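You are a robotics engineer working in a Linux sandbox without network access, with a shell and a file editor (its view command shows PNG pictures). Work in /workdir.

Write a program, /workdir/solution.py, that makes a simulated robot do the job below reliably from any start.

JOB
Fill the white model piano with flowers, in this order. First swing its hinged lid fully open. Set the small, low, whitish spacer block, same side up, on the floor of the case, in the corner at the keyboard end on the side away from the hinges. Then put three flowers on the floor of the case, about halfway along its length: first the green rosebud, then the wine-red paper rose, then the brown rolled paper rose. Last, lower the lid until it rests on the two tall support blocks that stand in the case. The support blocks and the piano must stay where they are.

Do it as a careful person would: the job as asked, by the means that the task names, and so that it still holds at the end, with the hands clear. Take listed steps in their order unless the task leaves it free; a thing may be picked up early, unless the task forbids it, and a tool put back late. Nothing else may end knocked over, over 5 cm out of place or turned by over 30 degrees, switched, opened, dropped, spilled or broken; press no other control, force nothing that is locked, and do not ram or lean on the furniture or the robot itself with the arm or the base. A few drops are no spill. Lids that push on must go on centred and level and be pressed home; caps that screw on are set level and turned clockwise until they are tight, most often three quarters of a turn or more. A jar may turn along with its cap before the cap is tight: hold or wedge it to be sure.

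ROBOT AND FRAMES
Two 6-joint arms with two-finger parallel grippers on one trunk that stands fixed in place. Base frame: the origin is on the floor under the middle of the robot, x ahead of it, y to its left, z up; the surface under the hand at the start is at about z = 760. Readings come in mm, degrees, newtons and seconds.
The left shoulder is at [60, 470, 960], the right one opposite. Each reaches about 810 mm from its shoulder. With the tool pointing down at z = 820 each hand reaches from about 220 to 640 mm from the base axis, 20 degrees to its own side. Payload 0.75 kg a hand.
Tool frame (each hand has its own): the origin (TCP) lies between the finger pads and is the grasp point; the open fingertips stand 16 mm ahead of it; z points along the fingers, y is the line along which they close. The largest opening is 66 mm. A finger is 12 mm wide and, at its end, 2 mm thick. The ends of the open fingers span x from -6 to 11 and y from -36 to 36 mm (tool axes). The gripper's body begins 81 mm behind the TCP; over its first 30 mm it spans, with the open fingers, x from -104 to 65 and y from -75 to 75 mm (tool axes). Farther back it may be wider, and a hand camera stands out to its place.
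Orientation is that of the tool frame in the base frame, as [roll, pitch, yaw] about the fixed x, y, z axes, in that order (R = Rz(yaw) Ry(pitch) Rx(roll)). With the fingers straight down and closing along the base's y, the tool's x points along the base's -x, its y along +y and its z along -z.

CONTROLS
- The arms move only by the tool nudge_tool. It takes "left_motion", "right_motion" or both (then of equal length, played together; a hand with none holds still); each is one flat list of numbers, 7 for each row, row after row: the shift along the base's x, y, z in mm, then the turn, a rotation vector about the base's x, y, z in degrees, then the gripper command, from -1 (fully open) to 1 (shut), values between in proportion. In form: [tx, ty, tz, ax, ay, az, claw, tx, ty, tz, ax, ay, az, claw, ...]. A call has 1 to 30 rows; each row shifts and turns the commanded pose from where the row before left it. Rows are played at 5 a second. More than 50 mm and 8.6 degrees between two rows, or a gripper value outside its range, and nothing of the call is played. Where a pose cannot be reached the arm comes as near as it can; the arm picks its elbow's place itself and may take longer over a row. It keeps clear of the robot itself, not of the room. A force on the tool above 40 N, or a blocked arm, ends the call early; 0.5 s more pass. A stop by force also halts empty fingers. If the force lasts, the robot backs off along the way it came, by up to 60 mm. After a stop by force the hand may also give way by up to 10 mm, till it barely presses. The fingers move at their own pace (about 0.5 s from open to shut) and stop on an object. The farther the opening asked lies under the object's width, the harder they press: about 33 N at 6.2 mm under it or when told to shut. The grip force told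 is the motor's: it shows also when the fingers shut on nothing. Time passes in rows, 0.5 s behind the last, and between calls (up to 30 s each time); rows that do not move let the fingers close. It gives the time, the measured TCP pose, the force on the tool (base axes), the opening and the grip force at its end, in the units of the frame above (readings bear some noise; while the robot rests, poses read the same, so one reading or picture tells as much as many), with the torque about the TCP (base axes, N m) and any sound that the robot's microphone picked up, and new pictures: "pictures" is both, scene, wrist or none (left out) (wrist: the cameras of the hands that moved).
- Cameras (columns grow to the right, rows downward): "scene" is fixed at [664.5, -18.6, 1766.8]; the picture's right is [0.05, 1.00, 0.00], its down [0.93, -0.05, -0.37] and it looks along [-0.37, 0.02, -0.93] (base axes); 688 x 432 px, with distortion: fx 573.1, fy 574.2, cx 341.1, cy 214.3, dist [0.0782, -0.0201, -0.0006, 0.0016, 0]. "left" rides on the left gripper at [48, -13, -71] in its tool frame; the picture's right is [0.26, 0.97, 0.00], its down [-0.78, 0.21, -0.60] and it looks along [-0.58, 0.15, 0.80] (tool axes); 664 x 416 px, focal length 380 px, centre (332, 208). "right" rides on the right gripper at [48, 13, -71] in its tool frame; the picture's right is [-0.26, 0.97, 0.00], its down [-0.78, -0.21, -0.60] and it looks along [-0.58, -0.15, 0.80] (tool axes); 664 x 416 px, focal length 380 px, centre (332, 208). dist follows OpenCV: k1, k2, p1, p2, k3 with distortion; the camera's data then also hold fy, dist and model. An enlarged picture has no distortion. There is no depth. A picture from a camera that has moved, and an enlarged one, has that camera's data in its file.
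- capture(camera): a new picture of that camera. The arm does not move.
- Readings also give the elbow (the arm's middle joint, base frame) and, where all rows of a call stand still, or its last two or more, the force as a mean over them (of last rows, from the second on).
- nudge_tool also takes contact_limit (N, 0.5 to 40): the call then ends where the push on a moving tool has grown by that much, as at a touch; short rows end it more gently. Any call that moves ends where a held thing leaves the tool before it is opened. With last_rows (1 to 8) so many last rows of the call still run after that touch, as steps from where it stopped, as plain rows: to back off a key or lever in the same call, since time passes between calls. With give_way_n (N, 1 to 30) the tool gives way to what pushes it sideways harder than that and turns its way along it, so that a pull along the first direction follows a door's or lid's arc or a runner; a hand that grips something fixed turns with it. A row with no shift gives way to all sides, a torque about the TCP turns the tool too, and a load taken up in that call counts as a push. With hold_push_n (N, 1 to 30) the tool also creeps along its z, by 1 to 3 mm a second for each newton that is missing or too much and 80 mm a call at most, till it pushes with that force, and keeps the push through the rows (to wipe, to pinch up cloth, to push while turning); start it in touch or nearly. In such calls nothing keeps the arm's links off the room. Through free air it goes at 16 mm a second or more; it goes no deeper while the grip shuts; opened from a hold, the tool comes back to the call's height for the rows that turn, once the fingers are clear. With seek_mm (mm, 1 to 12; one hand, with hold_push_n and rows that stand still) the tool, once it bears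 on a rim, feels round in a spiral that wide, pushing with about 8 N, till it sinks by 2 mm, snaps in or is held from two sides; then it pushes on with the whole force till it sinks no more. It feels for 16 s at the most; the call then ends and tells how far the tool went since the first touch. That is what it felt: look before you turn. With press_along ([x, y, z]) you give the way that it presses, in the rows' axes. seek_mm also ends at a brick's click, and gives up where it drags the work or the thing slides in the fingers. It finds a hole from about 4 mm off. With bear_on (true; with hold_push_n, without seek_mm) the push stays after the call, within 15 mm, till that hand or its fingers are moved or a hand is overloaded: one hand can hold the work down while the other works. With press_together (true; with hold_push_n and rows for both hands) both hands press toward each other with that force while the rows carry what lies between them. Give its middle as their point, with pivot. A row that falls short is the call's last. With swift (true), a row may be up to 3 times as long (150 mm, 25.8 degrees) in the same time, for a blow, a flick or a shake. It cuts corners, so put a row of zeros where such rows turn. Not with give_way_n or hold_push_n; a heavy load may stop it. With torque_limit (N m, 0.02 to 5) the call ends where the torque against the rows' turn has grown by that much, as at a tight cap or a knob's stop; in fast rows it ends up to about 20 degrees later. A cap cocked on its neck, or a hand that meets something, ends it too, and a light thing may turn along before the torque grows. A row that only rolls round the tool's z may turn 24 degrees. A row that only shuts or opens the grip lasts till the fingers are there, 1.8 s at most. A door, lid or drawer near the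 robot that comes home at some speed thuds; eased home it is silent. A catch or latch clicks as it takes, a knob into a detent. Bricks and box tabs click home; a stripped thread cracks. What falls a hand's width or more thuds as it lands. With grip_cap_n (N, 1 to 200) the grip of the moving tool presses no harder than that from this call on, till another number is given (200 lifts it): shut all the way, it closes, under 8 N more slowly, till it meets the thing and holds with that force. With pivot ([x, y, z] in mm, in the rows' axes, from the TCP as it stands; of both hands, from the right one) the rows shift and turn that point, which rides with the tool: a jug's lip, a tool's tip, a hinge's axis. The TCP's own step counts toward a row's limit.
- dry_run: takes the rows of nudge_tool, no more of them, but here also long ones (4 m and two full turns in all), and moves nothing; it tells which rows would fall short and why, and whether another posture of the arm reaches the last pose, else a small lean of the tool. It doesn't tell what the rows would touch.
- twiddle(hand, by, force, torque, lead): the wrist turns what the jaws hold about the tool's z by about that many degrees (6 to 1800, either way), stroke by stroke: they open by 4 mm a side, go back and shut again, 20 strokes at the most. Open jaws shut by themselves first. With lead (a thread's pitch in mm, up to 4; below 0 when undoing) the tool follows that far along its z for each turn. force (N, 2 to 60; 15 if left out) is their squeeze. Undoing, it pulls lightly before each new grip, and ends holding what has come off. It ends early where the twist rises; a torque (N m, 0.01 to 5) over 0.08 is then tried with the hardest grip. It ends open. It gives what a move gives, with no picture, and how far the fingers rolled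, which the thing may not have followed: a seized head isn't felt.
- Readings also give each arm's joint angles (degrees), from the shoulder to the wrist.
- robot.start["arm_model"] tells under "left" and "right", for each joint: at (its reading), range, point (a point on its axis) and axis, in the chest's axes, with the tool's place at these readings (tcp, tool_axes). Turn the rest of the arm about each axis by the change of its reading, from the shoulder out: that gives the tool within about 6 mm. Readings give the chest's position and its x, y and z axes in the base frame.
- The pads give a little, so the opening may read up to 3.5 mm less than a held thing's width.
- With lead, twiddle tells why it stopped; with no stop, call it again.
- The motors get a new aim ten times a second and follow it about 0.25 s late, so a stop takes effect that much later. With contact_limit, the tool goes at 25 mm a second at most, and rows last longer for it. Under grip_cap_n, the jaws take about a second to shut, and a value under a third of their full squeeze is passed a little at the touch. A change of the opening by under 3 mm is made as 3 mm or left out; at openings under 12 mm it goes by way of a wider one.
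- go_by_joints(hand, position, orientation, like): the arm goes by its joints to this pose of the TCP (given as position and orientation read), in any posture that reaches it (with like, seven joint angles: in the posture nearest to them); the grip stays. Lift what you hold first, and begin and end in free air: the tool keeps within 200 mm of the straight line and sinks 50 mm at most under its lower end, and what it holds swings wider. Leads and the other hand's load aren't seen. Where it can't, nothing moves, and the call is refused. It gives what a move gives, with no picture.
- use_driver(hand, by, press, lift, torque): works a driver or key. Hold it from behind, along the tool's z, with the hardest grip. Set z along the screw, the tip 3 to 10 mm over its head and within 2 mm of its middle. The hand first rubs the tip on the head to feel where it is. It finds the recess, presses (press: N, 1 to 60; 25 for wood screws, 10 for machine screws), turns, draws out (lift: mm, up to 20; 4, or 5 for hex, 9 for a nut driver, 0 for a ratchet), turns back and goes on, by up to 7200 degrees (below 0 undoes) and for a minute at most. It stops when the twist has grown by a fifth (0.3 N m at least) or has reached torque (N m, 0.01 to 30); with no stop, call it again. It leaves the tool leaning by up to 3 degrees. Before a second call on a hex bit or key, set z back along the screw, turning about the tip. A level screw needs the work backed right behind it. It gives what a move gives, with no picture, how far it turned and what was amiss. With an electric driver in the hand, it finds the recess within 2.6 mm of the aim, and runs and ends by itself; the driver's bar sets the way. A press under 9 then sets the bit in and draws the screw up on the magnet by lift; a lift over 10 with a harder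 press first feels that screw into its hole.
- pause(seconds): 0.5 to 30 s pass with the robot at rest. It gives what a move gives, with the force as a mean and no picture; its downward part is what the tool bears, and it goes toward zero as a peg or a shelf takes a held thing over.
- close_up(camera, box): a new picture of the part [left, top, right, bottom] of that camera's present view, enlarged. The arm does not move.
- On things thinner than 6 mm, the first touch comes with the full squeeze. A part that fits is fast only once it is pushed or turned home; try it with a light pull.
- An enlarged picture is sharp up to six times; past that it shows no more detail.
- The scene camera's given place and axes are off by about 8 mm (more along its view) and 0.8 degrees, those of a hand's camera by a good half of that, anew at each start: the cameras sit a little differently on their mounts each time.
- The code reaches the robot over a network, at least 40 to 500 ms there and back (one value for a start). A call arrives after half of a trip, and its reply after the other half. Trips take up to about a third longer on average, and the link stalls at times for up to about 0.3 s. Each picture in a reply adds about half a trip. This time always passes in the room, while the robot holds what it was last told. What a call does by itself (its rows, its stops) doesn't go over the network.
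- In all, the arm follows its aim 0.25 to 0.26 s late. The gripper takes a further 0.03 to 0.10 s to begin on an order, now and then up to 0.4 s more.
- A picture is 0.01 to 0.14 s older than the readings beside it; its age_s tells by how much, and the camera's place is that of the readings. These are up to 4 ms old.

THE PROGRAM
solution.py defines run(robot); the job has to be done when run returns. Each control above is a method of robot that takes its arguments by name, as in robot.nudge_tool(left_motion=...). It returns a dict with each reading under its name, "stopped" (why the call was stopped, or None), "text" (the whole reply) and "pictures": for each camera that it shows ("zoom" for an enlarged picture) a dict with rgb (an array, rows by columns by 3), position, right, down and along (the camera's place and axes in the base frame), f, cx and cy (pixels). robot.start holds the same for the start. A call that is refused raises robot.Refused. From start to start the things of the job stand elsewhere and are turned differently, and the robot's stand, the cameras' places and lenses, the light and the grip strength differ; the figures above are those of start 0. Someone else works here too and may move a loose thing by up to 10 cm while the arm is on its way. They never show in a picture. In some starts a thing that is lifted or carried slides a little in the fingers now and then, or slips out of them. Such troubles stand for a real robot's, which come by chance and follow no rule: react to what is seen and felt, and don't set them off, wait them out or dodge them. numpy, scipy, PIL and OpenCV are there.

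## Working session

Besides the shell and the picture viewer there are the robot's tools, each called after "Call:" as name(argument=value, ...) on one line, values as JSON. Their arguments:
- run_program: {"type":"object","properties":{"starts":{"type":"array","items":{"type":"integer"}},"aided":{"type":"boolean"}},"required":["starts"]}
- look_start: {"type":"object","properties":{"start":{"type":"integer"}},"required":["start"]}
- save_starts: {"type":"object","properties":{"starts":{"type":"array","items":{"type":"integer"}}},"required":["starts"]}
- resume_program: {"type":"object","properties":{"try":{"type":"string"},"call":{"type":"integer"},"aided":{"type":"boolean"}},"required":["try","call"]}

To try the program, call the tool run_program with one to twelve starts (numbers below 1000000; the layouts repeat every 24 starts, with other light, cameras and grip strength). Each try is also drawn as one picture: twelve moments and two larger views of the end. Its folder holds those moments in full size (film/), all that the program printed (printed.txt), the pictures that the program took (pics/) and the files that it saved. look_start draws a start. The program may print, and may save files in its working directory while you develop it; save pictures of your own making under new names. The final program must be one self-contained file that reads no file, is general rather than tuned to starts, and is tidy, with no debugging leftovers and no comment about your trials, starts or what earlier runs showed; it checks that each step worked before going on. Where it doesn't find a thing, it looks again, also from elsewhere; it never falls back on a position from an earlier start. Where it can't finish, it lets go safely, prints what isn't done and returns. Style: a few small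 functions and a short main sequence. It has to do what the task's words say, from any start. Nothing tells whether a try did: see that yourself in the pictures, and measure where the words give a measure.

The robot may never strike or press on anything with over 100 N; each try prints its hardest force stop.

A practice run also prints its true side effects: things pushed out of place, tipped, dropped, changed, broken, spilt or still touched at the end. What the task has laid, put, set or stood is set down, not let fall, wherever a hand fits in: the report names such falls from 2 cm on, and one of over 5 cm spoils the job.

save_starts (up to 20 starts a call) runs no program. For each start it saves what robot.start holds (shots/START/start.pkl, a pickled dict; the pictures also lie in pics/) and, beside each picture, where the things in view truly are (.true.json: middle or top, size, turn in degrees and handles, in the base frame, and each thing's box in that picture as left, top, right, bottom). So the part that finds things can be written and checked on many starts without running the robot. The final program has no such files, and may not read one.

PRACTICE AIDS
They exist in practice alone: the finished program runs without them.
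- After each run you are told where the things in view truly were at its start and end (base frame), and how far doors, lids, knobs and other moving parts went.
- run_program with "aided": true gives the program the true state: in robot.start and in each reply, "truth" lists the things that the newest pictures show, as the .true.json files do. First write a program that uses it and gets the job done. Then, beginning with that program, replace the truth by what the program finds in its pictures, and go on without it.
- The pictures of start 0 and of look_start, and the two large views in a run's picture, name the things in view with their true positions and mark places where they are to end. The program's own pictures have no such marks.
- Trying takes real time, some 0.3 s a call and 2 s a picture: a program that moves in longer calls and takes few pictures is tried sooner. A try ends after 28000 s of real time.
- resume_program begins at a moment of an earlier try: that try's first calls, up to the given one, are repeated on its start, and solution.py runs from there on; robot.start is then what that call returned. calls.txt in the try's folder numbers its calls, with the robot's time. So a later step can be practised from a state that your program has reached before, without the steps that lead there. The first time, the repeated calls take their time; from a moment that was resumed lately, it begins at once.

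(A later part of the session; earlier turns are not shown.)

```bash
cd /workdir && cat src/30_arm.py src/40_plan.py
```

```text
# ---------------------------------------------------------------- arms

def forward(q):
    """The hand's pose, seen from the shoulder, at these joint angles."""
    forearm = about_z(q[0]) @ about_y(q[1] + q[2])
    wrist = UPPER_ARM * about_z(q[0]) @ about_y(q[1] + KINK)[:, 2] + FOREARM * forearm[:, 2]
    axes = forearm @ about_z(q[3]) @ about_y(q[4]) @ about_z(q[5])
    return wrist + axes @ TIP_FROM_WRIST, axes


def inverse(place, axes):
    """The joint angles for a pose seen from the shoulder; a straight arm if it is too far."""
    wrist = place - axes @ TIP_FROM_WRIST
    bend = np.arccos(np.clip((wrist @ wrist - UPPER_ARM ** 2 - FOREARM ** 2)
                             / (2 * UPPER_ARM * FOREARM), -1, 1))
    waist = np.arctan2(wrist[1], wrist[0])
    upper = (np.arctan2(np.hypot(*wrist[:2]), wrist[2])
             - np.arctan2(FOREARM * np.sin(bend), UPPER_ARM + FOREARM * np.cos(bend)))
    rest = (about_z(waist) @ about_y(upper + bend)).T @ axes
    return np.array([waist, upper - KINK, bend + KINK, np.arctan2(rest[1, 2], rest[0, 2]),
                     np.arccos(np.clip(rest[2, 2], -1, 1)), np.arctan2(rest[2, 1], -rest[2, 0])])


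def sag(q):
    """How far the arm's weight pulls its joints past their command."""
    forearm = FOREARM * np.sin(q[1] + q[2])
    reach = UPPER_ARM * np.sin(q[1] + KINK) + forearm
    return np.radians([0, 2.7 * reach, 1.5 * forearm, 0, 0, 0]) / 1000


def swing(start, end):
    """A path on which all joints turn evenly."""
    poses = [forward(q) for q in np.linspace(start, end, 9)]
    rows = max(max(np.linalg.norm(b[0] - a[0]) / 35, np.linalg.norm(turn_vector(b[1] @ a[1].T)) / 0.125)
               for a, b in zip(poses, poses[1:]))
    return list(np.linspace(start, end, int(8 * rows) + 2)[1:])


def fingertip_pixels(views):
    """The inner corners of the open fingertips: the fingers alone are dark in every view."""
    grey = np.max([cv2.cvtColor(view.rgb, cv2.COLOR_RGB2GRAY) for view in views], axis=0)
    grey = cv2.resize(blur(grey, 0.7), None, fx=4, fy=4, interpolation=cv2.INTER_CUBIC)
    dark = (grey < 0.55 * np.median(grey[:len(grey) // 3])).astype(np.uint8)
    outlines = cv2.findContours(dark, cv2.RETR_EXTERNAL, cv2.CHAIN_APPROX_NONE)[0]
    fingers = sorted((o[:, 0] for o in sorted(outlines, key=cv2.contourArea)[-2:]),
                     key=lambda o: o[:, 0].mean())
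    corners = [o[np.argmax(o @ (inward, -1))] for o, inward in zip(fingers, (0.8, -0.8))]
    return (np.array(corners) + 0.5) / 4 - 0.5


class Arm:
    """One arm, with a model of how its true pose differs from its readings."""

    # Spread of: joint offsets, the shoulder's shift and turn, the camera's shift and turn.
    DOUBT = np.r_[[0.05] * 6, [12] * 3, [0.008] * 3, [1.0] * 3, [0.008] * 3]

    def __init__(self, robot, side):
        self.robot, self.side = robot, side
        self.shoulder_in_base = np.add(robot.start["chest position"],
                                       robot.start["arm_model"][side]["point"][1])
        self.shoulder, self.axes, self.scene = self.shoulder_in_base, np.eye(3), None
        self.errors, self.sightings = np.zeros(len(self.DOUBT)), []
        self.read(robot.start)
        self.first_joints = self.aim = self.joints
        self.opening, self.load, self.calibrated = WIDEST, None, False
        camera, (place, axes) = View(robot.start["pictures"][side]), self.pose()
        self.mount, self.mount_axes = (camera.place - place) @ axes, camera.axes @ axes
        self.rest = inverse(np.array([300, -0.06 * self.shoulder[1], 140]), hand_axes(180))

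    def read(self, reply):
        axes = Rotation.from_euler("xyz", reply[self.side + "_orientation"], degrees=True).as_matrix()
        tip = reply[self.side + "_position"] + axes @ TIP_FROM_TCP
        self.joints = inverse(tip - self.shoulder_in_base, axes)
        self.width = reply[self.side + "_width"]

    def enter(self, scene):
        """From now on, work in the piano's frame."""
        self.shoulder = scene.base_place + scene.base_axes @ self.shoulder_in_base
        self.axes, self.scene = scene.base_axes, scene

    def pose(self, joints=None, errors=None):
        e = self.errors if errors is None else errors
        place, axes = forward((self.joints if joints is None else joints) + e[:6])
        base = self.axes @ turn(e[9:12])
        return self.shoulder + e[6:9] + base @ place, base @ axes

    def solve(self, place, axes, spare=0.0):
        """The joint readings that give this pose, or None if it is out of reach."""
        e = self.errors
        base = self.axes @ turn(e[9:12])
        joints = inverse((place - self.shoulder - e[6:9]) @ base, base.T @ axes) - e[:6]
        return joints if ((JOINT_LOW + spare < joints) & (joints < JOINT_HIGH - spare)).all() else None

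    def reaches(self, *poses):
        return all(self.solve(*pose, spare=0.07) is not None for pose in poses)

    def clearance(self, points, joints, opening):
        """The least distance from the hand and forearm to the points or the table."""
        place, axes = self.pose(joints)
        x, y, back = ((points - place) @ axes).T
        y, back = np.abs(y), -back
        gaps = [np.max([opening / 2 - y, (y - opening / 2 - 2 - np.minimum(0.45 * back, 25)) * 0.91, -back,
                        (x - 5 - 0.3 * back) * 0.95, (-x - 5 - 0.38 * back) * 0.93, back - 90], 0).min()]
        for x0, x1, half, near, far in HAND_BOXES:
            gaps.append(np.max([x0 - x, x - x1, y - half, near - back, back - far], 0).min())
            gaps.append(place[2] + min(x0 * axes[2, 0], x1 * axes[2, 0])
                        - half * abs(axes[2, 1]) - near * axes[2, 2])
        forearm = self.axes @ about_z(joints[0]) @ about_y(joints[1] + joints[2])[:, 2]
        offsets = points - place + axes @ TIP_FROM_WRIST
        offsets -= np.clip(offsets @ forearm, -FOREARM, 0)[:, None] * forearm
        return min(*gaps, np.linalg.norm(offsets, axis=1).min() - 45)

    def camera(self, joints, errors):
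        place, axes = self.pose(joints, errors)
        return (place + axes @ (self.mount + errors[12:15]),
                self.mount_axes @ (axes @ turn(errors[15:18])).T)

    def first_view(self):
        return View(self.robot.start["pictures"][self.side],
                    *self.camera(self.first_joints, self.errors))

    def learn(self, view, joints):
        """Find the view's true pose on the table's map and refit the arm's errors."""
        if not self.scene.table.register(view, (0,) if self.sightings else (0, -4, 4, -8, 8)):
            return False
        self.sightings.append((joints, view.place, view.axes))
        self.refit()
        return True

    def refit(self):
        def misfit(errors):
            parts = [errors / self.DOUBT]
            for age, (q, true_place, true_axes) in enumerate(self.sightings[:-25:-1]):
                place, axes = self.camera(q, errors)
                skew = axes.T @ true_axes
                twist = (skew - skew.T)[(2, 0, 1), (1, 2, 0)] / 2
                parts.append(np.r_[place - true_place, 300 * twist] * (2.5 if age == 0 else 1.2))
            return np.concatenate(parts)

        self.errors = least_squares(misfit, self.errors, x_scale=self.DOUBT, loss="soft_l1",
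                                    f_scale=3, max_nfev=15).x

    def look(self):
        """A picture from the hand's camera, with its true pose."""
        reply = self.robot.nudge_tool(**{self.side + "_motion": [0] * 6 + [self.claw()]},
                                      pictures="wrist")
        self.read(reply)
        view = View(reply["pictures"][self.side], *self.camera(self.joints, self.errors))
        self.learn(view, self.joints)
        return view

    def find_mount(self, views):
        """Measure where the camera sits from where it shows the open fingertips."""
        rays = at_height(fingertip_pixels(views), 1) @ np.linalg.inv(views[0].lens).T @ self.mount_axes
        across = [np.eye(3) - np.outer(ray, ray) / (ray @ ray) for ray in rays]
        corners = [(5, -self.width / 2, 0), (5, self.width / 2, 0)]
        mount, misfit = np.linalg.lstsq(np.vstack(across), np.concatenate(
            [a @ corner for a, corner in zip(across, corners)]), rcond=None)[:2]
        if misfit.sum() > 2 or np.linalg.norm(mount - self.mount) > 25:
            return False
        self.mount = mount
        self.refit()
        return True

    def claw(self):
        return float(1 - 2 * np.clip(self.opening, 0, WIDEST) / WIDEST)

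    def send(self, rows, **options):
        for first in range(0, len(rows), 30):
            motion = [float(v) for row in rows[first:first + 30] for v in (*row, self.claw())]
            reply = self.robot.nudge_tool(**{self.side + "_motion": motion}, **options)
            self.read(reply)
            if reply["stopped"]:
                self.aim = self.joints
                raise Trouble(f"the {self.side} arm was stopped: {reply['stopped']}")

    def grip(self, opening, force):
        self.opening = opening
        self.send(np.zeros((2 if opening else 10, 6)), grip_cap_n=force)

    def let_go(self):
        self.grip(self.width + self.load.kind.parting, self.load.kind.squeeze)
        self.load = None

    def follow(self, path):
        """Go through these joint readings. The command runs ahead of each moving joint
        by its friction, and comes back at the end so that the arm does not creep on."""
        path = np.array([self.joints, *path])
        ways = list(accumulate(np.diff(path, axis=0) / 0.002, lambda a, b: np.clip(a + b, -1, 1), initial=0))
        aims = list(path[1:] + JOINT_SLACK * ways[1:])
        poses = [forward(q - sag(q)) for q in [self.aim, *aims, *aims[-1:] * 3, path[-1]]]
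        rows = []
        for (p0, axes0), (p1, axes1) in zip(poses, poses[1:]):
            row = np.r_[p1 - p0 - (axes1 - axes0) @ TIP_FROM_TCP,
                        np.degrees(turn_vector(axes1 @ axes0.T))]
            parts = int(max(np.linalg.norm(row[:3]) / 49, np.linalg.norm(row[3:]) / 8.5)) + 1
            rows += [row / parts] * parts
        self.send(rows)
        slid = (np.abs(ways[-1]) == 1) & ((self.joints - path[0]) * ways[-1] > 0.001)
        self.aim = np.where(slid, self.joints, path[-1])

    def slide(self, *poses, step=10.0):
        """Go in straight lines through these poses."""
        path = []
        for (p0, axes0), (p1, axes1) in zip((self.pose(), *poses), poses):
            spin = turn_vector(axes1 @ axes0.T)
            for t in np.linspace(0, 1, int(np.linalg.norm(p1 - p0) / step) + 2)[1:]:
                path.append(self.solve(p0 + t * (p1 - p0), turn(t * spin) @ axes0))
        if any(joints is None for joints in path):
            raise Trouble(f"the {self.side} arm cannot reach its goal")
        self.follow(path)

    def settle(self, pose, within):
        """Correct the hand's pose: roughly with the whole arm, which moves in jerks, then with the wrist alone."""
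        for _ in range(5):
            place, axes = self.pose()
            x, y, depth = (pose[0] - place) @ axes
            if abs(depth) > within + 1.5 or np.hypot(x, y) > 7:
                self.slide(pose)
            elif np.hypot(x, y) > within:
                swivelled = axes @ turn(np.array([-y, x, 0]) / TIP_FROM_WRIST[2])
                self.slide((place + (swivelled - axes) @ TIP_FROM_WRIST, swivelled))
        if np.linalg.norm(self.pose()[0] - pose[0]) > 9:
            raise Trouble(f"the {self.side} hand does not get to its goal")


# ---------------------------------------------------------------- planning

# A way to hold a thing at a foot: the hand's yaw, lean and opening, its pose and the room round it.
Hold = namedtuple("Hold", "foot yaw lean opening pose room")


def best(options):
    """Of (merit, option) pairs, the option with the most merit; None if there is none."""
    return max(options, key=lambda pair: pair[0], default=(0, None))[1]


def raised(pose, height):
    return pose[0] + height * UP, pose[1]


def drawn_back(pose, distance):
    return pose[0] - distance * pose[1][:, 2], pose[1]


def holding(kind, foot, yaw, lean):
    """The hand's pose when it holds a thing that stands at this foot."""
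    axes, middle = hand_axes(yaw, lean), kind.size[2] / 2
    tips = kind.tips + 3 * abs(np.sin(np.radians(lean)))
    return foot + middle * UP + axes[:, 2] * (middle - tips) / -axes[2, 2], axes


def room_beside(points, foot):
    around = points[(points[:, 2] > foot[2]) & (points[:, 2] < foot[2] + RIM)]
    return np.linalg.norm((around - foot)[:, :2], axis=1).min()


def goal_feet(kind):
    steps = sorted(4 * square_grid(1).reshape(-1, 2), key=np.linalg.norm)
    return at_height(np.add(kind.goal, steps), FLOOR)


def best_grasp(arm, points, thing, lean, straddle):
    """The best way to take a thing with this lean, the fingers wider than it by straddle; or None."""
    (length, width, _), options = thing.kind.size, []
    for twist in range(0, 360, 90 if thing.kind is SPACER else 15):
        pose = holding(thing.kind, thing.foot, thing.yaw + twist, lean)
        if arm.reaches(pose, drawn_back(pose, HOVER), raised(pose, 20)):
            joints = arm.solve(*pose)
            opening = width + (length - width) * np.sin(np.radians(twist)) ** 2 + straddle
            sides = thing.foot + np.outer((-35, 35), pose[1][:, 1])
            bare = thing.foot[2] > 0 or arm.scene.top.holds(sides).all()
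            room = min(arm.clearance(points, joints, opening), 2 * AMPLE if bare else AMPLE / 2)
            if thing.kind is RED:
                room /= 1 + ((opening - straddle - width) / 2.5) ** 2
            options.append((room - 0.5 * opening * (room > 3) + 40 * (room > 3) - 0.5 * abs(joints[5]),
                            Hold(thing.foot, thing.yaw + twist, lean, opening, pose, room)))
    return best(options)


def best_release(arm, points, kind, feet, lean, opening):
    """The roomiest way to set a thing down at one of these feet, the first if it can; or None."""
    merit, choice = -np.inf, None
    for foot in feet:
        beside = min(room_beside(points, foot) - kind.size[0] / 2 + 2, AMPLE)
        detour = 0.15 * np.linalg.norm(foot - feet[0])
        square = kind is SPACER and foot[2] == FLOOR
        for yaw in (0, 5, -5) if square else sorted(range(-180, 180, 15), key=abs):
            pose = holding(kind, foot, yaw, lean)
            if beside - detour > merit and arm.reaches(pose, raised(pose, HOVER)):
                room = min(beside, arm.clearance(points, arm.solve(*pose), opening))
                if room - detour > merit:
                    merit, choice = room - detour, Hold(foot, yaw, lean, opening, pose, room)
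    return choice


def plan_grasp(arm, points, thing, feet, room=-2):
    """The grasp from which the arm can best set the thing down upright at one of the feet; or None."""
    for straddle, least in ((20, 3), (10, -1)):
        options = []
        for lean in range(-35, 50, 5):
            grasp = best_grasp(arm, points, thing, lean, straddle)
            if grasp and grasp.room > least:
                release = best_release(arm, points, thing.kind, feet[:5], lean, grasp.opening - straddle + 7)
                if release and release.room > room:
                    merit = np.log(grasp.room + 2) + 1.5 * np.log(release.room + 3) - (lean / 45) ** 2
                    options.append((merit, grasp))
        if options:
            return best(options)
    return None


def plan_route(arm, points, goal):
    """A path to the goal's joint angles on which the hand and its load stay clear."""
    def room(joints):
        load = np.linalg.norm(points - arm.pose(joints)[0], axis=1).min() - 20 if arm.load else np.inf
        return min(arm.clearance(points, joints, max(arm.opening, arm.width)), load)

    def clear(joints, margin):
        place = arm.pose(joints)[0]
        needed = min(margin, *(gap - 3 + 0.1 * np.linalg.norm(place - end) for end, gap in ends))
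        return room(joints) > needed and place[2] > min(30, *(end[2] - 5 for end, _ in ends))

    def detours(joints):
        place, axes = arm.pose(joints)
        homeward = at_height(arm.shoulder - place, 0) / np.linalg.norm(arm.shoulder - place)
        stops = [arm.solve(at_height(place, z) + back * homeward, axes)
                 for z in (65, 115, 165, 215, 290) if z > place[2] - 25 for back in (0, z / 2)]
        return [joints] + [stop for stop in stops if stop is not None]

    def length(stops):
        return (np.abs(np.diff(stops, axis=0)) * (6, 6, 4, 2, 2, 1)).sum()

    ends = [(arm.pose(joints)[0], room(joints)) for joints in (arm.joints, goal)]
    routes = sorted(((arm.joints, a, b, goal) for a in detours(arm.joints) for b in detours(goal)), key=length)
    for margin, extra in ((22, ()), (12, ()), (6, ()), (6, (arm.rest,)), (2, ())):
        for route in routes:
            stops = (*route[:2], *extra, *route[2:])
            path = [q for a, b in zip(stops, stops[1:]) if a is not b for q in swing(a, b)]
            if all(clear(q, margin) for q in path):
                return path
    raise Trouble(f"the {arm.side} arm has no clear way")


def round_lid(tilts, angle, gap=0.0, out=0.0):
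    """The pose in which the open fingers have the lid's edge between them: one fingertip
    lies by gap under the lid, and out draws the hand off along the lid."""
    tilt = np.interp(angle, (LID_SHUT, LID_OPEN), tilts)
    slant = np.radians(90 - tilt - angle)
    radius = LID_WIDTH - 13 + LID_JAWS * min(0, np.sin(slant))
    under = gap + 13 * max(0, np.tan(slant - 0.11))
    middle = (radius + out - LID_JAWS / 2 * np.sin(slant), -64, LID_JAWS / 2 * np.cos(slant) - under)
    return HINGE + lid_axes(angle) @ middle, hand_axes(-90, 0, -tilt)


def lid_poses(arm):
    """round_lid with the tilts, at the shut and the open lid, that the arm reaches and that suit best."""
    for tilts in product(range(LID_TILT, 25, -4), range(LID_TILT, 64, 2)):
        poses = partial(round_lid, tilts)
        if arm.reaches(*[poses(angle) for angle in np.linspace(LID_SHUT, LID_OPEN, 6)],
                       *[drawn_back(poses(angle, 6, 25), back) for angle in (LID_SHUT, LID_OPEN) for back in (0, 25)]):
            return poses
    raise Trouble("the lid is out of reach")


def way_round(start, end):
    """Stops that keep a load over the table, not over the piano, for as long as can be."""
    if start[2] > FLOOR:
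        return []
    if end[2] > FLOOR:
        return [np.array([110, 0 if end[0] < 20 else end[1], end[2] + HOVER])]
    return [np.array([x, -150, end[2] + 20]) for x in (-135, -50, 35, 115) if start[0] - 30 < x < end[0] - 30]
```

```bash
cd /workdir && cat src/60_job.py
```

```text
# ---------------------------------------------------------------- the job

# What a hand holds: its kind, the hand's lean, and how far off the planned grasp it closed.
Load = namedtuple("Load", "kind lean offset")


class Job:
    """The robot with what it knows of the piano, the lid and the things."""

    def __init__(self, robot):
        self.robot, self.scene = robot, None
        self.main, self.helper = self.arms = Arm(robot, "right"), Arm(robot, "left")
        self.lid, self.things, self.views = LID_SHUT, {}, []

    # ------------------------------------------------------------ moving

    def obstacles(self, but=()):
        stand = np.mgrid[196:197, -400:400:12, 835:896:20].reshape(3, -1).T
        return np.vstack([piano_points(self.lid), self.scene.base_place + stand @ self.scene.base_axes.T,
                          *[thing_points(thing) for thing in self.things.values() if thing.kind not in but]])

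    def travel(self, arm, pose):
        goal = arm.solve(*pose)
        if goal is None:
            raise Trouble(f"the {arm.side} arm cannot reach its goal")
        self.views = []
        arm.follow(plan_route(arm, self.obstacles([arm.load.kind] if arm.load else ()), goal))

    def park(self, but=None):
        for arm in self.arms:
            if arm is not but and np.abs(arm.joints - arm.rest).max() > 0.1:
                self.travel(arm, arm.pose(arm.rest))

    def viewpoint(self, arm, spot, distance, twist=0):
        """A free pose from which the hand's camera shows the spot, or None."""
        yaw, points = np.degrees(np.arctan2(*(arm.shoulder - spot)[1::-1])) + twist, self.obstacles()
        for lean in (0, 15, 30, 45):
            pose = drawn_back((spot, hand_axes(yaw, lean)), distance)
            if arm.reaches(pose) and arm.clearance(points, arm.solve(*pose), WIDEST) > 25:
                return pose
        return None

    def use(self, arm):
        """Make way for this arm. The first time, look at the table from several poses,
        to learn the arm's errors and its camera's place."""
        self.park(but=arm)
        if arm.calibrated:
            return
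        views, spot = [arm.first_view()], np.array((165, 30, 0) if arm is self.main else (-200, -100, 0))
        arm.learn(views[0], arm.first_joints)
        for distance, twist in ((200, 0), (160, -45), (130, 40), (230, 70), (220, -70), (110, 0)):
            pose = self.viewpoint(arm, spot, distance, twist)
            if pose:
                self.travel(arm, pose)
                views.append(arm.look())
            if len(arm.sightings) >= 3 and arm.find_mount(views):
                arm.calibrated = True
                return
        raise Trouble(f"the {arm.side} hand does not find its own pose")

    # ------------------------------------------------------------ looking

    def survey(self):
        for arm in self.arms:
            arm.follow(swing(arm.joints, arm.rest))
        self.scene = Scene(self.robot)
        for arm in self.arms:
            arm.enter(self.scene)
        self.scene.level([arm.first_view() for arm in self.arms])
        self.helper, self.main = sorted(self.arms, key=lambda arm: arm.shoulder[0])
        self.views = list(self.scene.tiles)
        for kind in KINDS:
            self.look_for(kind, self.spots())

    def spots(self):
        """Feet so close together that a look round each covers the table and the open case."""
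        table = at_height(np.mgrid[-390:271:60, -210:211:60].reshape(2, -1).T, 0)
        case = at_height(np.mgrid[-45:76:60, -60:121:60].reshape(2, -1).T, FLOOR)
        return [*table[self.scene.top.holds(table * 0.85)], *(case if self.lid > 60 else ())]

    def match(self, view, kind, foot):
        """What is most like the thing near this foot: (likeness, Thing)."""
        def visible(points):
            over_ground = foot[2] > 0 or self.scene.top.holds(view.locate(view.project(points), 0))
            return in_sight(view, points, self.lid) & over_ground

        return (find_block if kind is SPACER else find_flower)(view, kind, foot, 32, visible)

    def scene_view(self, foot):
        """A close-up, taken since the arms last moved, with as much round the foot as the camera sees."""
        around = foot + at_height(45 * square_grid(1), 0)
        around = around[self.scene.whole.shows(around)]
        for view in self.views:
            if view.shows(around).all():
                return view
        self.views.append(self.scene.look_at(foot))
        return self.views[-1]

    def look_for(self, kind, feet, least=0.4):
        """Look for a thing round these feet with the scene camera, and note where it is."""
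        likeness, thing = max((self.match(self.scene_view(foot), kind, foot) for foot in feet),
                              key=lambda pair: pair[0])
        if likeness > least:
            self.things[kind] = thing
        return likeness > least

    def look_by_hand(self, kind):
        """Look for a thing with the hands' cameras, first where the scene camera cannot see."""
        last = self.things[kind].foot if kind in self.things else np.zeros(3)

        def effort(spot):
            hidden = 1 - in_sight(self.scene.whole, spot + at_height(20 * square_grid(1), 0), self.lid).mean()
            return np.linalg.norm(spot - last) - 200 * (0.2 < hidden)

        looked = []
        for spot in sorted(self.spots(), key=effort):
            arm = self.main if spot[0] > -60 or spot[2] else self.helper
            if all(np.linalg.norm(spot - other) > 70 for other in looked) and len(looked) < 12:
                pose = self.viewpoint(arm, spot, 130) or self.viewpoint(arm, spot, 200)
                if pose:
                    self.use(arm)
                    arm.opening = WIDEST
                    self.travel(arm, pose)
                    looked.append(spot)
                    view = arm.look()
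                    likeness, thing = max((self.match(view, kind, foot) for foot in self.spots()
                                           if np.linalg.norm(foot - spot) < 140), key=lambda pair: pair[0])
                    if likeness > 0.5:
                        self.things[kind] = thing
                        return True
        return False

    def find(self, kind):
        """Look where the things are now; for this one everywhere, if it is not where it was."""
        self.park()
        there = [thing.kind for thing in list(self.things.values()) if self.look_for(thing.kind, [thing.foot])]
        if not (kind in there or self.look_for(kind, self.spots()) or self.look_by_hand(kind)):
            raise Trouble(f"the {kind.name} was not found")
        return self.things[kind]

    # ------------------------------------------------------------ carrying

    def close_in(self, arm, kind, feet):
        """Bring the open hand before the thing and look at it from there. Returns the grasp."""
        for _ in range(3):
            thing = self.things[kind]
            grasp = plan_grasp(arm, self.obstacles([kind]), thing, feet)
            if not grasp:
                raise Trouble(f"the {arm.side} hand has no room to take the {kind.name}")
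            arm.opening = grasp.opening
            self.travel(arm, drawn_back(grasp.pose, HOVER))
            view = arm.look()
            likeness, seen = self.match(view, kind, thing.foot)
            if likeness < 0.35:
                break
            shift = seen.foot - thing.foot
            twist = (seen.yaw - thing.yaw + 45) % 90 - 45 if kind is SPACER else 0
            if np.linalg.norm(shift) < 8 and abs(twist) < 8:
                ray = (thing.foot - view.place) / np.linalg.norm(thing.foot - view.place)
                foot = thing.foot + at_height(shift - ray * (shift @ ray), 0)
                return grasp._replace(pose=holding(kind, foot, grasp.yaw + twist, grasp.lean))
            self.things[kind] = seen
        raise Trouble(f"the {kind.name} is not where it was")

    def take(self, arm, kind, feet):
        grasp = self.close_in(arm, kind, feet)
        arm.settle(drawn_back(grasp.pose, 28), 2.5)
        arm.slide(drawn_back(grasp.pose, 1), step=6)
        arm.settle(grasp.pose, 1.3)
        offset = (arm.pose()[0] - grasp.pose[0]) @ grasp.pose[1] * (1, 0, 1)
        arm.load = Load(kind, grasp.lean, offset)
        arm.grip(0, kind.squeeze)
        check_load(arm)
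        arm.slide(raised(grasp.pose, HOVER if grasp.foot[2] else 20), step=7)
        check_load(arm)

    def set_down(self, arm, feet):
        kind, lean, offset = arm.load
        points = self.obstacles([kind])
        release = best_release(arm, points, kind, feet, lean, arm.width + kind.parting)
        if not release or release.room < -4:
            raise Trouble(f"there is no room to set the {kind.name} down")
        axes = release.pose[1]
        pose = release.pose[0] + axes @ offset + UP, axes
        for place in way_round(arm.pose()[0], pose[0]):
            if arm.reaches((place, axes)) and arm.clearance(points, arm.solve(place, axes), arm.width) > AMPLE:
                self.travel(arm, (place, axes))
                arm.look()
                check_load(arm)
        self.travel(arm, raised(pose, HOVER if release.foot[2] else 25))
        arm.settle(raised(pose, 30 if release.foot[2] else 15), 2)
        arm.slide(raised(pose, 6), step=6)
        arm.settle(raised(pose, 6), 1.5)
        arm.slide(pose, step=3)
        check_load(arm)
        arm.let_go()
        self.things[kind] = Thing(kind, release.foot, release.yaw)
        arm.slide(raised(pose, HOVER), step=7)

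    def bare_feet(self, near, but):
        """Free places on the table, the nearest first."""
        feet, points = at_height(np.mgrid[-300:260:10, -200:150:5].reshape(2, -1).T, 0), self.obstacles([but])
        feet = feet[(self.scene.top.bare_round(feet) > 24) & ~inside(CASE, feet)]
        for foot in sorted(feet, key=lambda foot: np.linalg.norm(foot - near)):
            apart = [np.linalg.norm(thing.foot - foot) for thing in self.things.values() if thing.kind is not but]
            if room_beside(points, foot) > 29 and min(apart, default=99) > 55:
                yield foot

    def at_hand(self, thing):
        """Whether the scene camera will show the thing, and the main hand have room for it."""
        points = np.vstack([self.obstacles(KINDS[:KINDS.index(thing.kind) + 1]), piano_points(LID_OPEN)])
        grasps = [best_grasp(self.main, points, thing, lean, 20) for lean in (25, -25)]
        return (any(grasp and grasp.room > 1.5 * AMPLE for grasp in grasps)
                and in_sight(self.scene.whole, thing.foot + at_height(12 * square_grid(1), 8), LID_SHUT).all())

    def bring_near(self, kind):
        """Have the helping hand set a thing down on the table where the main hand reaches it."""
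        arm, thing = self.helper, self.things[kind]
        self.use(arm)
        points = self.obstacles([kind])
        feet = (foot for foot in self.bare_feet(thing.foot, kind)
                if foot[0] > 0 and np.linalg.norm(foot - arm.shoulder) < 730 and self.at_hand(thing._replace(foot=foot)))
        for foot in islice(feet, 0, 60, 3):
            if plan_grasp(arm, points, thing, [foot], room=5):
                self.take(arm, kind, [foot])
                self.set_down(arm, [foot])
                return
        raise Trouble(f"no hand reaches the {kind.name}")

    def gather(self):
        """While the lid is still down and out of the way, fetch what lies behind the piano."""
        for kind in KINDS:
            if self.find(kind).foot[0] < -10:
                self.bring_near(kind)

    def put(self, kind):
        thing, feet = self.find(kind), goal_feet(kind)
        if not plan_grasp(self.main, self.obstacles([kind]), thing, feet):
            if in_place(thing):
                return
            self.bring_near(kind)
            self.find(kind)
        self.use(self.main)
        self.take(self.main, kind, feet)
        self.set_down(self.main, feet)
        if not in_place(self.find(kind)):
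            raise Trouble(f"the {kind.name} is not in its place")

    # ------------------------------------------------------------ the lid

    def swing_lid(self, goal):
        arm = self.main
        self.use(arm)
        poses, expected = lid_poses(arm), self.lid
        arm.grip(LID_JAWS, 200)
        self.travel(arm, drawn_back(poses(expected, 6, 25), 25))
        arm.slide(poses(expected, 6, 25))
        self.see_lid(arm.look(), expected, 5)
        arm.settle(poses(expected, 6, 25), 2.5)
        arm.slide(poses(expected, 6), step=7)
        self.guide_lid(expected, goal)

    def guide_lid(self, start, goal):
        """With the lid between the fingers, ease it to the goal, leave it there and check it."""
        arm, poses = self.main, lid_poses(self.main)
        end = min(goal, LID_OPEN - 1)
        pause = start + 0.75 * (end - start)
        arm.slide(*[poses(angle) for angle in np.linspace(start, pause, 28)])
        arm.look()
        arm.slide(*[poses(end + (pause - end) * rest ** 2) for rest in np.linspace(1, 0, 22)[1:]])
        arm.slide(poses(goal, 6), step=1)
        arm.slide(poses(goal, 6, 25), step=5)
        view = arm.look()
        arm.slide(drawn_back(poses(goal, 6, 25), 25))
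        self.see_lid(view, goal, 2.5)

    def see_lid(self, view, expected, within):
        angle = lid_angle_in(view, expected)
        self.lid = expected if abs(angle - expected) <= within else float(np.clip(angle, LID_SHUT, LID_OPEN))
        if self.lid != expected:
            raise Trouble(f"the lid stands at {angle:.0f} degrees, not at {expected:.0f}")

    # ------------------------------------------------------------ troubles

    def free_hands(self):
        """After a trouble: lower the lid or set down what is held, and lift the open hands away."""
        for arm in self.arms if self.scene else ():
            place, axes = arm.pose()
            if arm.load and holds(arm):
                self.set_down(arm, list(islice(self.bare_feet(at_height(place, 0), arm.load.kind), 0, 200, 20)))
            elif arm.opening == LID_JAWS and np.linalg.norm((place - HINGE)[::2]) < LID_WIDTH - 10:
                poses = lid_poses(arm)
                self.guide_lid(best((-np.linalg.norm(poses(angle)[0] - place), angle)
                                    for angle in np.arange(LID_SHUT, LID_OPEN)), LID_SHUT)
            elif place[2] < 150:
                if arm.load:
                    level = FLOOR if inside(CASE, place) else 0
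                    self.things[arm.load.kind] = Thing(arm.load.kind, at_height(place, level), 0)
                    arm.let_go()
                arm.slide(drawn_back((place, axes), 30))

    def attempt(self, step, tries=6):
        """Do a step, and again after each trouble. Returns whether it worked."""
        for action in [step] + [self.free_hands, step] * (tries - 1):
            try:
                action()
                if action is step:
                    return True
            except (Trouble, self.robot.Refused) as trouble:
                print("Trouble:", trouble)
        return False


def holds(arm):
    length, width, height = arm.load.kind.size
    return 0.5 * width < arm.width < length + 4


def check_load(arm):
    if not holds(arm):
        raise Trouble(f"the {arm.load.kind.name} is not in the {arm.side} hand")


def run(robot):
    job = Job(robot)
    steps = [("find the piano", job.survey),
             ("bring the things within reach", job.gather),
             ("open the lid", partial(job.swing_lid, LID_OPEN)),
             *[(f"set the {kind.name} in the case", partial(job.put, kind)) for kind in KINDS],
             ("lower the lid", partial(job.swing_lid, LID_SHUT))]
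    while steps and job.attempt(steps[0][1]):
        steps.pop(0)
    if steps:
        job.attempt(job.free_hands, 2)
        print("Not done:", "; ".join(name for name, _ in steps))
    if job.scene:
        job.attempt(job.park, 2)
```

```bash
cd /workdir && cat dev/mock.py dev/trace.py dev/m2.sh dev/logger.py dev/build.py dev/ed.py dev/show.sh; cat dev/x19.py; ls runs | cut -c1-3 | sort -u | tr '\n' ' '
```

```text
"""kinematic mock: tests the planning on all layouts (no pictures)"""
import sol,sys,traceback
from dv import *
from lay import layout,NAMES
from types import SimpleNamespace as NS
class Rob:
    class Refused(Exception): pass
_enter=Arm.enter
def go(s,seed=None,verbose=False,fixed=None):
    st,o,R,T=layout(s);rob=Rob();rob.start=st;out=[];rows=[0]
    W={k:Thing(k,at_height(T[n][0],0),T[n][1]+(90 if k is RED else 0)) for k,n in zip(KINDS,NAMES)}
    edge=(np.array([488,-78,760.])-o)@R+[237,-177,0]
    if seed is not None and seed<1000:
        rng=np.random.default_rng(seed);k=KINDS[rng.integers(4)]
        while 1:
            a=rng.uniform(0,7);f=W[k].foot+rng.uniform(30,100)*np.array([np.cos(a),np.sin(a),0])
            if f[0]<edge[0]-15 and f[1]>edge[1]+12 and not inside(CASE,f) and room_beside(piano_points(12),f)>25 and all(np.linalg.norm(f-t.foot)>40 for t in W.values() if t.kind is not k): break
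        W[k]=Thing(k,f,rng.uniform(0,360));out.append(f'MOVED {k.name[:5]} {f[:2].round()}')
    if fixed: W.update(fixed)
    whole=View(st['pictures']['scene']);whole.place,whole.axes=(whole.place-o)@R,whole.axes@R
    top=NS(holds=lambda p:(p[...,0]<edge[0])&(p[...,1]>edge[1]),bare_round=lambda p:np.minimum(edge[0]-p[...,0],p[...,1]-edge[1]))
    sol.Scene=lambda r:NS(base_place=-o@R,base_axes=R.T,level=lambda v:0,tiles=[],top=top,whole=whole,look_at=lambda *a:whole)
    def follow(a,path): a.joints=path[-1];rows[0]+=len(path)+7;a.width=a.opening or a.width
    def grip(a,op,f=0):
        a.opening=a.width=op;p=a.pose()[0]
        if op==0:
            k=min(W,key=lambda k:np.linalg.norm(W[k].foot-p));a.width={SPACER:23,BUD:21,RED:21,ROLLED:23}[k];a.held=k
            if k is SPACER and abs(a.pose()[1][:,1]@about_z(np.radians(W[k].yaw))[:,0])>.7: a.width=27.5
        elif getattr(a,'held',0): W[a.held]=Thing(a.held,at_height(p,FLOOR*(p[2]>50)),np.degrees(np.arctan2(*a.pose()[1][1::-1,0])));a.held=None
    Arm.follow,Arm.grip=follow,grip
    rng2=np.random.default_rng(seed or s)
    def enter(a,sc): _enter(a,sc);a.errors[:6]=np.radians(rng2.normal(0,(.3,.7,.7,2.5,3,2.5)))
    Arm.enter=enter
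    Arm.look=lambda a:(a.sightings.append(0),NS(place=a.camera(a.joints,a.errors)[0]))[1];Arm.learn=lambda a,*x:a.sightings.append(0);Arm.find_mount=lambda *a:True
    Job.match=lambda j,v,k,f:(1.,W[k]) if np.abs(W[k].foot-f).max()<40 else (0.,None)
    sol.lid_angle_in=lambda v,e:e
    sol.print=lambda *a:out.append('!!'+' '.join(map(str,a)))
    def pg(*a,**k):
        r=plan_grasp(*a,**k)
        if sys._getframe(1).f_code.co_name=='close_in' and r: out.append(f'{a[2].kind.name[0]}{r.lean:3d} {r.room:2.0f}')
        return r
    def br(*a):
        r=best_release(*a)
        if sys._getframe(1).f_code.co_name=='set_down' and r: out.append(f'>{r.room:2.0f}'+('' if r.foot[2] else str(r.foot[:2].astype(int)))+' |')
        return r
    sol.plan_grasp,sol.best_release=pg,br
    t=time.time()
    try: sol.run(rob)
    except Exception: out.append(traceback.format_exc()[-600:])
    if verbose or any(x.startswith('!!') or 'Error' in x for x in out): print(s,seed,*dict.fromkeys(out) if not verbose else out,rows[0]//5,'s cpu',round(time.time()-t),flush=True)
if __name__=='__main__':
    for s in eval(sys.argv[1]): go(s%24,s if s>23 else None,s<24 or len(sys.argv)>2)

# ---- dev trace
print=lambda *a:(_b.print(*a),say('PRINT',*a))
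_N={SPACER:'low spacer block',BUD:'green rosebud',RED:'wine-red paper rose',ROLLED:'rolled paper rose'}
def _true(kind):
    for l in _LOG[::-1]:
        for t in l[2].get('truth') or []:
            if t['name']==_N[kind]:
                p=[t for t in _LOG[0][2]['truth'] if t['name']=='model piano'][0]
                return f"TRUE {(np.array(t['centre'])-[*p['centre'][:2],760])@about_z(np.radians(p['yaw']))} tilt {t['tilt']}"
    return ''
def _show(o):
    if isinstance(o,Kind): return o.name[:6]
    if isinstance(o,Thing): return f'{o.foot} {o.yaw:.0f} {_true(o.kind)}'
    if isinstance(o,Hold): return f'{o.foot} yaw {o.yaw:.0f} lean {o.lean} open {o.opening:.0f} room {o.room:.1f}'
    if isinstance(o,Arm): return o.side
    if isinstance(o,(float,np.floating)): return f'{o:.2f}'
    if isinstance(o,(bool,np.bool_,int)) or o is None: return str(o)
    if type(o) is tuple: return ' '.join(map(_show,o))
    return ''
def _trace(f,when=lambda:True):
    def g(*a,**k):
        t=_time.process_time();r=f(*a,**k)
        if when(): say(f.__name__,_show(a),'->',_show(r),f'({_time.process_time()-t:.0f}s)')
        return r
    return g
import sys as _sys
_from=lambda *n:(lambda:_sys._getframe(2).f_code.co_name in n)
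for _n in('find','look_by_hand','free_hands','survey','bring_near'): setattr(Job,_n,_trace(getattr(Job,_n)))
Job.match=_trace(Job.match,_from('close_in'));Arm.find_mount=_trace(Arm.find_mount)
plan_grasp=_trace(plan_grasp,_from('close_in'));best_release=_trace(best_release,_from('set_down'));lid_angle_in=_trace(lid_angle_in)
cd /workdir; python3 dev/build.py dev/trace.py; cd dev; export OMP_NUM_THREADS=1 OPENBLAS_NUM_THREADS=1
python3 mock.py "list($1)[::2]" $2 >/tmp/a1 2>&1 & python3 mock.py "list($1)[1::2]" $2 >/tmp/a2 2>&1; wait
if grep -q Error /tmp/a1 /tmp/a2; then grep -h -m1 -B7 Error /tmp/a1 /tmp/a2 | cut -c1-200 | head -9; else cat /tmp/a1 /tmp/a2 | sort -n | cut -c1-330 | head -40; fi

# ---- dev logger
import pickle as _pickle, traceback as _tb, builtins as _b, time as _time
np.set_printoptions(suppress=True,linewidth=200,precision=1)
_OUT=open('out.txt','w');_LOG=[];_NOTES=[]
def say(*a): _b.print(f'[{len(_LOG)-1}]',*a,file=_OUT,flush=True)
def keep(tag,obj): _NOTES.append((len(_LOG)-1,tag,dict(obj.__dict__) if isinstance(obj,View) else obj))
class _Rec:
    def __init__(s,r): s._r=r;s.start=r.start;s.Refused=r.Refused;_LOG.append(('start',{},r.start))
    def __getattr__(s,n):
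        def f(**k):
            r=getattr(s._r,n)(**k);_LOG.append((n,k,r))
            x=[l for l in r['text'].split('\n') if not l.startswith(('stops so far','stopped in','left_','right_','chest','time','left joints','right joints')) and 'times; it has' not in l and l.strip()]
            if x and n!='capture': say('TEXT',x)
            return r
        return f
_learn=Arm.learn
def _l(s,view,j):
    p=s.pose(j)[0];c=view.place.copy();ok=_learn(s,view,j)
    say('  look',s.side,ok,'cam surprise',view.place-c,'tip',s.pose(j)[0],'moved',s.pose(j)[0]-p,'res',s.camera(j,s.errors)[0]-view.place);keep('wrist',view);return ok
Arm.learn=_l
_look_at=Scene.look_at
def _la(s,*a,**k):
    v=_look_at(s,*a,**k);keep('zoom',v);return v
Scene.look_at=_la
_follow=Arm.follow
def _f(s,path,*a,**k):
    try: _follow(s,path,*a,**k)
    finally: say('  move',s.side,len(path),'to',s.pose(path[-1])[0],'err',s.pose()[0]-s.pose(path[-1])[0],'q',np.degrees(s.joints).round(),'F',_LOG[-1][2].get(s.side+'_ft_force'),'w',s.width)
Arm.follow=_f
def _wrap(fn):
    def run(robot):
        t=_time.time()
        try: fn(_Rec(robot))
        except Exception: say(_tb.format_exc());raise
        finally: say('real',round(_time.time()-t),'cpu',round(_time.process_time()));_pickle.dump((_LOG,_NOTES),open('log.pkl','wb'))
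    return run
import sys,glob
s=''.join(open(f).read() for f in sorted(glob.glob('/workdir/src/*.py')))
if len(sys.argv)>1: s+=open('/workdir/dev/logger.py').read()+''.join(open(f).read() for f in sys.argv[1:])+'\nrun=_wrap(run)\n'
else: s=s.rstrip()+'\n'
open('/workdir/solution.py','w').write(s);compile(s,'solution.py','exec')
open('/workdir/dev/sol.py','w').write(''.join(open(f).read() for f in sorted(glob.glob('/workdir/src/*.py'))))
def ed(name,*pairs):
    import glob
    p,=glob.glob(f'/workdir/src/{name}*');s=open(p).read()
    for a,b in zip(pairs[::2],pairs[1::2]):
        if isinstance(a,tuple):
            i=s.index(a[0]);j=s.index(a[1],i) if a[1] else len(s);s=s[:i]+b+s[j:]
        else:
            assert s.count(a)==1,(s.count(a),a);s=s.replace(a,b)
    open(p,'w').write(s)
# show.sh RUNDIRGLOB [from] [to] [all]
cd /workdir; for d in runs/$1; do echo "== $d"; awk -v a=${2:-0} -v b=${3:-9999} '{n=substr($1,2)+0} n>=a&&n<=b' $d/out.txt | { [ -n "$4" ] && cat || grep -v '  move\|  look'; } | grep -v "TEXT \['stop" | sed 's/(right hand)//; s/; the commanded pose is now the measured one//; s/TRUE/T/; s/ (.s)$//; s/  */ /g' | awk '/plan_grasp/{sub(/plan_grasp.*->/,"plan ->")}1' | cut -c1-170; done | grep -v "out of reach" | head -${N:-70}

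import json as _json
CAP=200
_N={SPACER:'low spacer block',BUD:'green rosebud',RED:'wine-red paper rose',ROLLED:'rolled paper rose'}
def truth(kind):
    p=[t for t in _LOG[0][2]['truth'] if t['name']=='model piano'][0]
    for l in _LOG[::-1]:
        for t in l[2].get('truth') or []:
            if t['name']==_N[kind]: return (np.array(t['centre'])-[*p['centre'][:2],760])@about_z(np.radians(p['yaw'])),t['yaw']+135+90,t['tilt']
def run(robot):
    j=Job(robot);j.survey();a=j.main;j.use(a);kind=RED
    M=[35,90][int(robot.start['right_position'][0]*10)%2]
    rng=np.random.default_rng(int(robot.start['right_position'][0]*10));F=open('trials.jsonl','w')
    feet=list(islice(j.bare_feet(np.array([150,-10,0]),RED),100));pts=j.obstacles([RED])
    home=max(feet,key=lambda f:min(room_beside(pts,f),55)-.1*np.linalg.norm(f-(150,-10,0)));j.things.pop(kind,0)
    wf=lambda:[a.width,_LOG[-1][2]['right_grasp_force'],_LOG[-1][2]['time']]
    for n in range(21):
      try:
        c,yaw,tilt=truth(kind);foot=at_height(c,0)
        for i in range(600):
            lean=int(rng.choice([-25,0,15,30,30]));cradle=(int(robot.start['right_position'][0]*10) in [2703, 3051]) and i<200;tw=90+rng.uniform(-12,12) if cradle else rng.uniform(-25,25)*(1+(i>300));off=rng.uniform(-2.5,2.5);h=rng.uniform(3,6);cap=2.5
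            mid=0 if lean>0 else 180 if lean else 90
            hy=(yaw+tw-mid+90)%180+mid-90;ax=hand_axes(hy,lean)
            pose=c+ax[:,2]*(c[2]-h)/-ax[2,2]+off*at_height(ax[:,0],0)/np.cos(np.radians(lean))**2,ax
            if a.reaches(pose,drawn_back(pose,HOVER),raised(pose,40)) and a.clearance(pts,a.solve(*pose),48)>(4 if i<450 else 0): break
        else: say('stuck');break
        a.opening=48;j.travel(a,drawn_back(pose,HOVER))
        a.look()
        if np.linalg.norm(truth(kind)[0]-c)>2: continue
        a.settle(drawn_back(pose,28),3);a.slide(drawn_back(pose,1),step=6);a.settle(pose,1.5)
        def state():
            p,ax=a.pose();c,y,t=truth(kind);return dict(rel=((c-p)@ax).round(1).tolist(),h=round(p[2],1),tw=round((np.degrees(np.arctan2(ax[0,1],-ax[1,1]))-y+90)%180-90),tilt=t,wf=wf())
        T=dict(n=n,lean=lean,cap=cap,side=int(np.cos(np.radians(hy-yaw))>0),s=[state()],res='held',p=[])
        try:
            T['q']=[]
            def poll(n,**k):
                t0=wf()[2];a.send(np.array([[0]*5+[.2*(-1)**i] for i in range(n)]),**k);r=wf();T['q'][-1].append([round(r[2]-t0-.2*n-.5,2)]+r[:2]);return r[1]
            T['q'].append([]);W=38.2 if cradle else 27.5+10*np.sin(np.radians(tw))**2;T['m']='C' if cradle else 'S'
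            def rows(ops):
                r=robot.nudge_tool(right_motion=[v for i,o in enumerate(ops) for v in [0]*5+[.1*(-1)**(i+len(T['q'][-1])),1-2*o/66]],grip_cap_n=200);a.read(r);a.opening=ops[-1]
                T['q'][-1].append([int(bool(r['stopped']))]+wf()[:2]);return r['right_grasp_force']+bool(r['stopped'])
            rows([W+4]*3);T['q'][-1].pop()
            for op in np.arange(W,W-12,-.6):
                if max(rows([op+4,op+4,op]),rows([op]))>.35:
                    rows([op]*4);a.slide(raised(pose,15),step=5);st=state()
                    if np.linalg.norm(np.subtract(st['rel'],T['s'][0]['rel']))<9: T['s']+=[st,st];break
                    T['q'][-1].append([2,0,0]);a.slide(pose,step=5);a.settle(pose,1.5)
            else: raise Trouble('x'*30+'none')
            ax2=hand_axes(rng.uniform(-20,20)+(0 if abs((hy+180)%360-180)<90 else 180),lean);p2=at_height(home,c[2])-ax2@np.array(T['s'][-1]['rel']),ax2
            if not a.reaches(p2,raised(p2,40)): p2=pose
            j.travel(a,raised(p2,20));T['s'].append(state());T['p'].append([0]+wf())
            a.slide(raised(p2,max(1,3-p2[0][2])),step=4);T['p'].append([0]+wf())
        except Trouble as t: T['res']=str(t)[30:90]
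        _b.print(_json.dumps(T),file=F,flush=True)
        a.grip(48,cap);a.slide(raised(a.pose(),35))
      except Trouble as t: say('R',n,t)
003 004 005 006 007 008 009 010 011 012 013 014 015 016 017 018 019 020 021 022 023 024 025 026 027 028 029 030 031 032 033 034 035 036 037 038 039 040 041 042 043 044 
```

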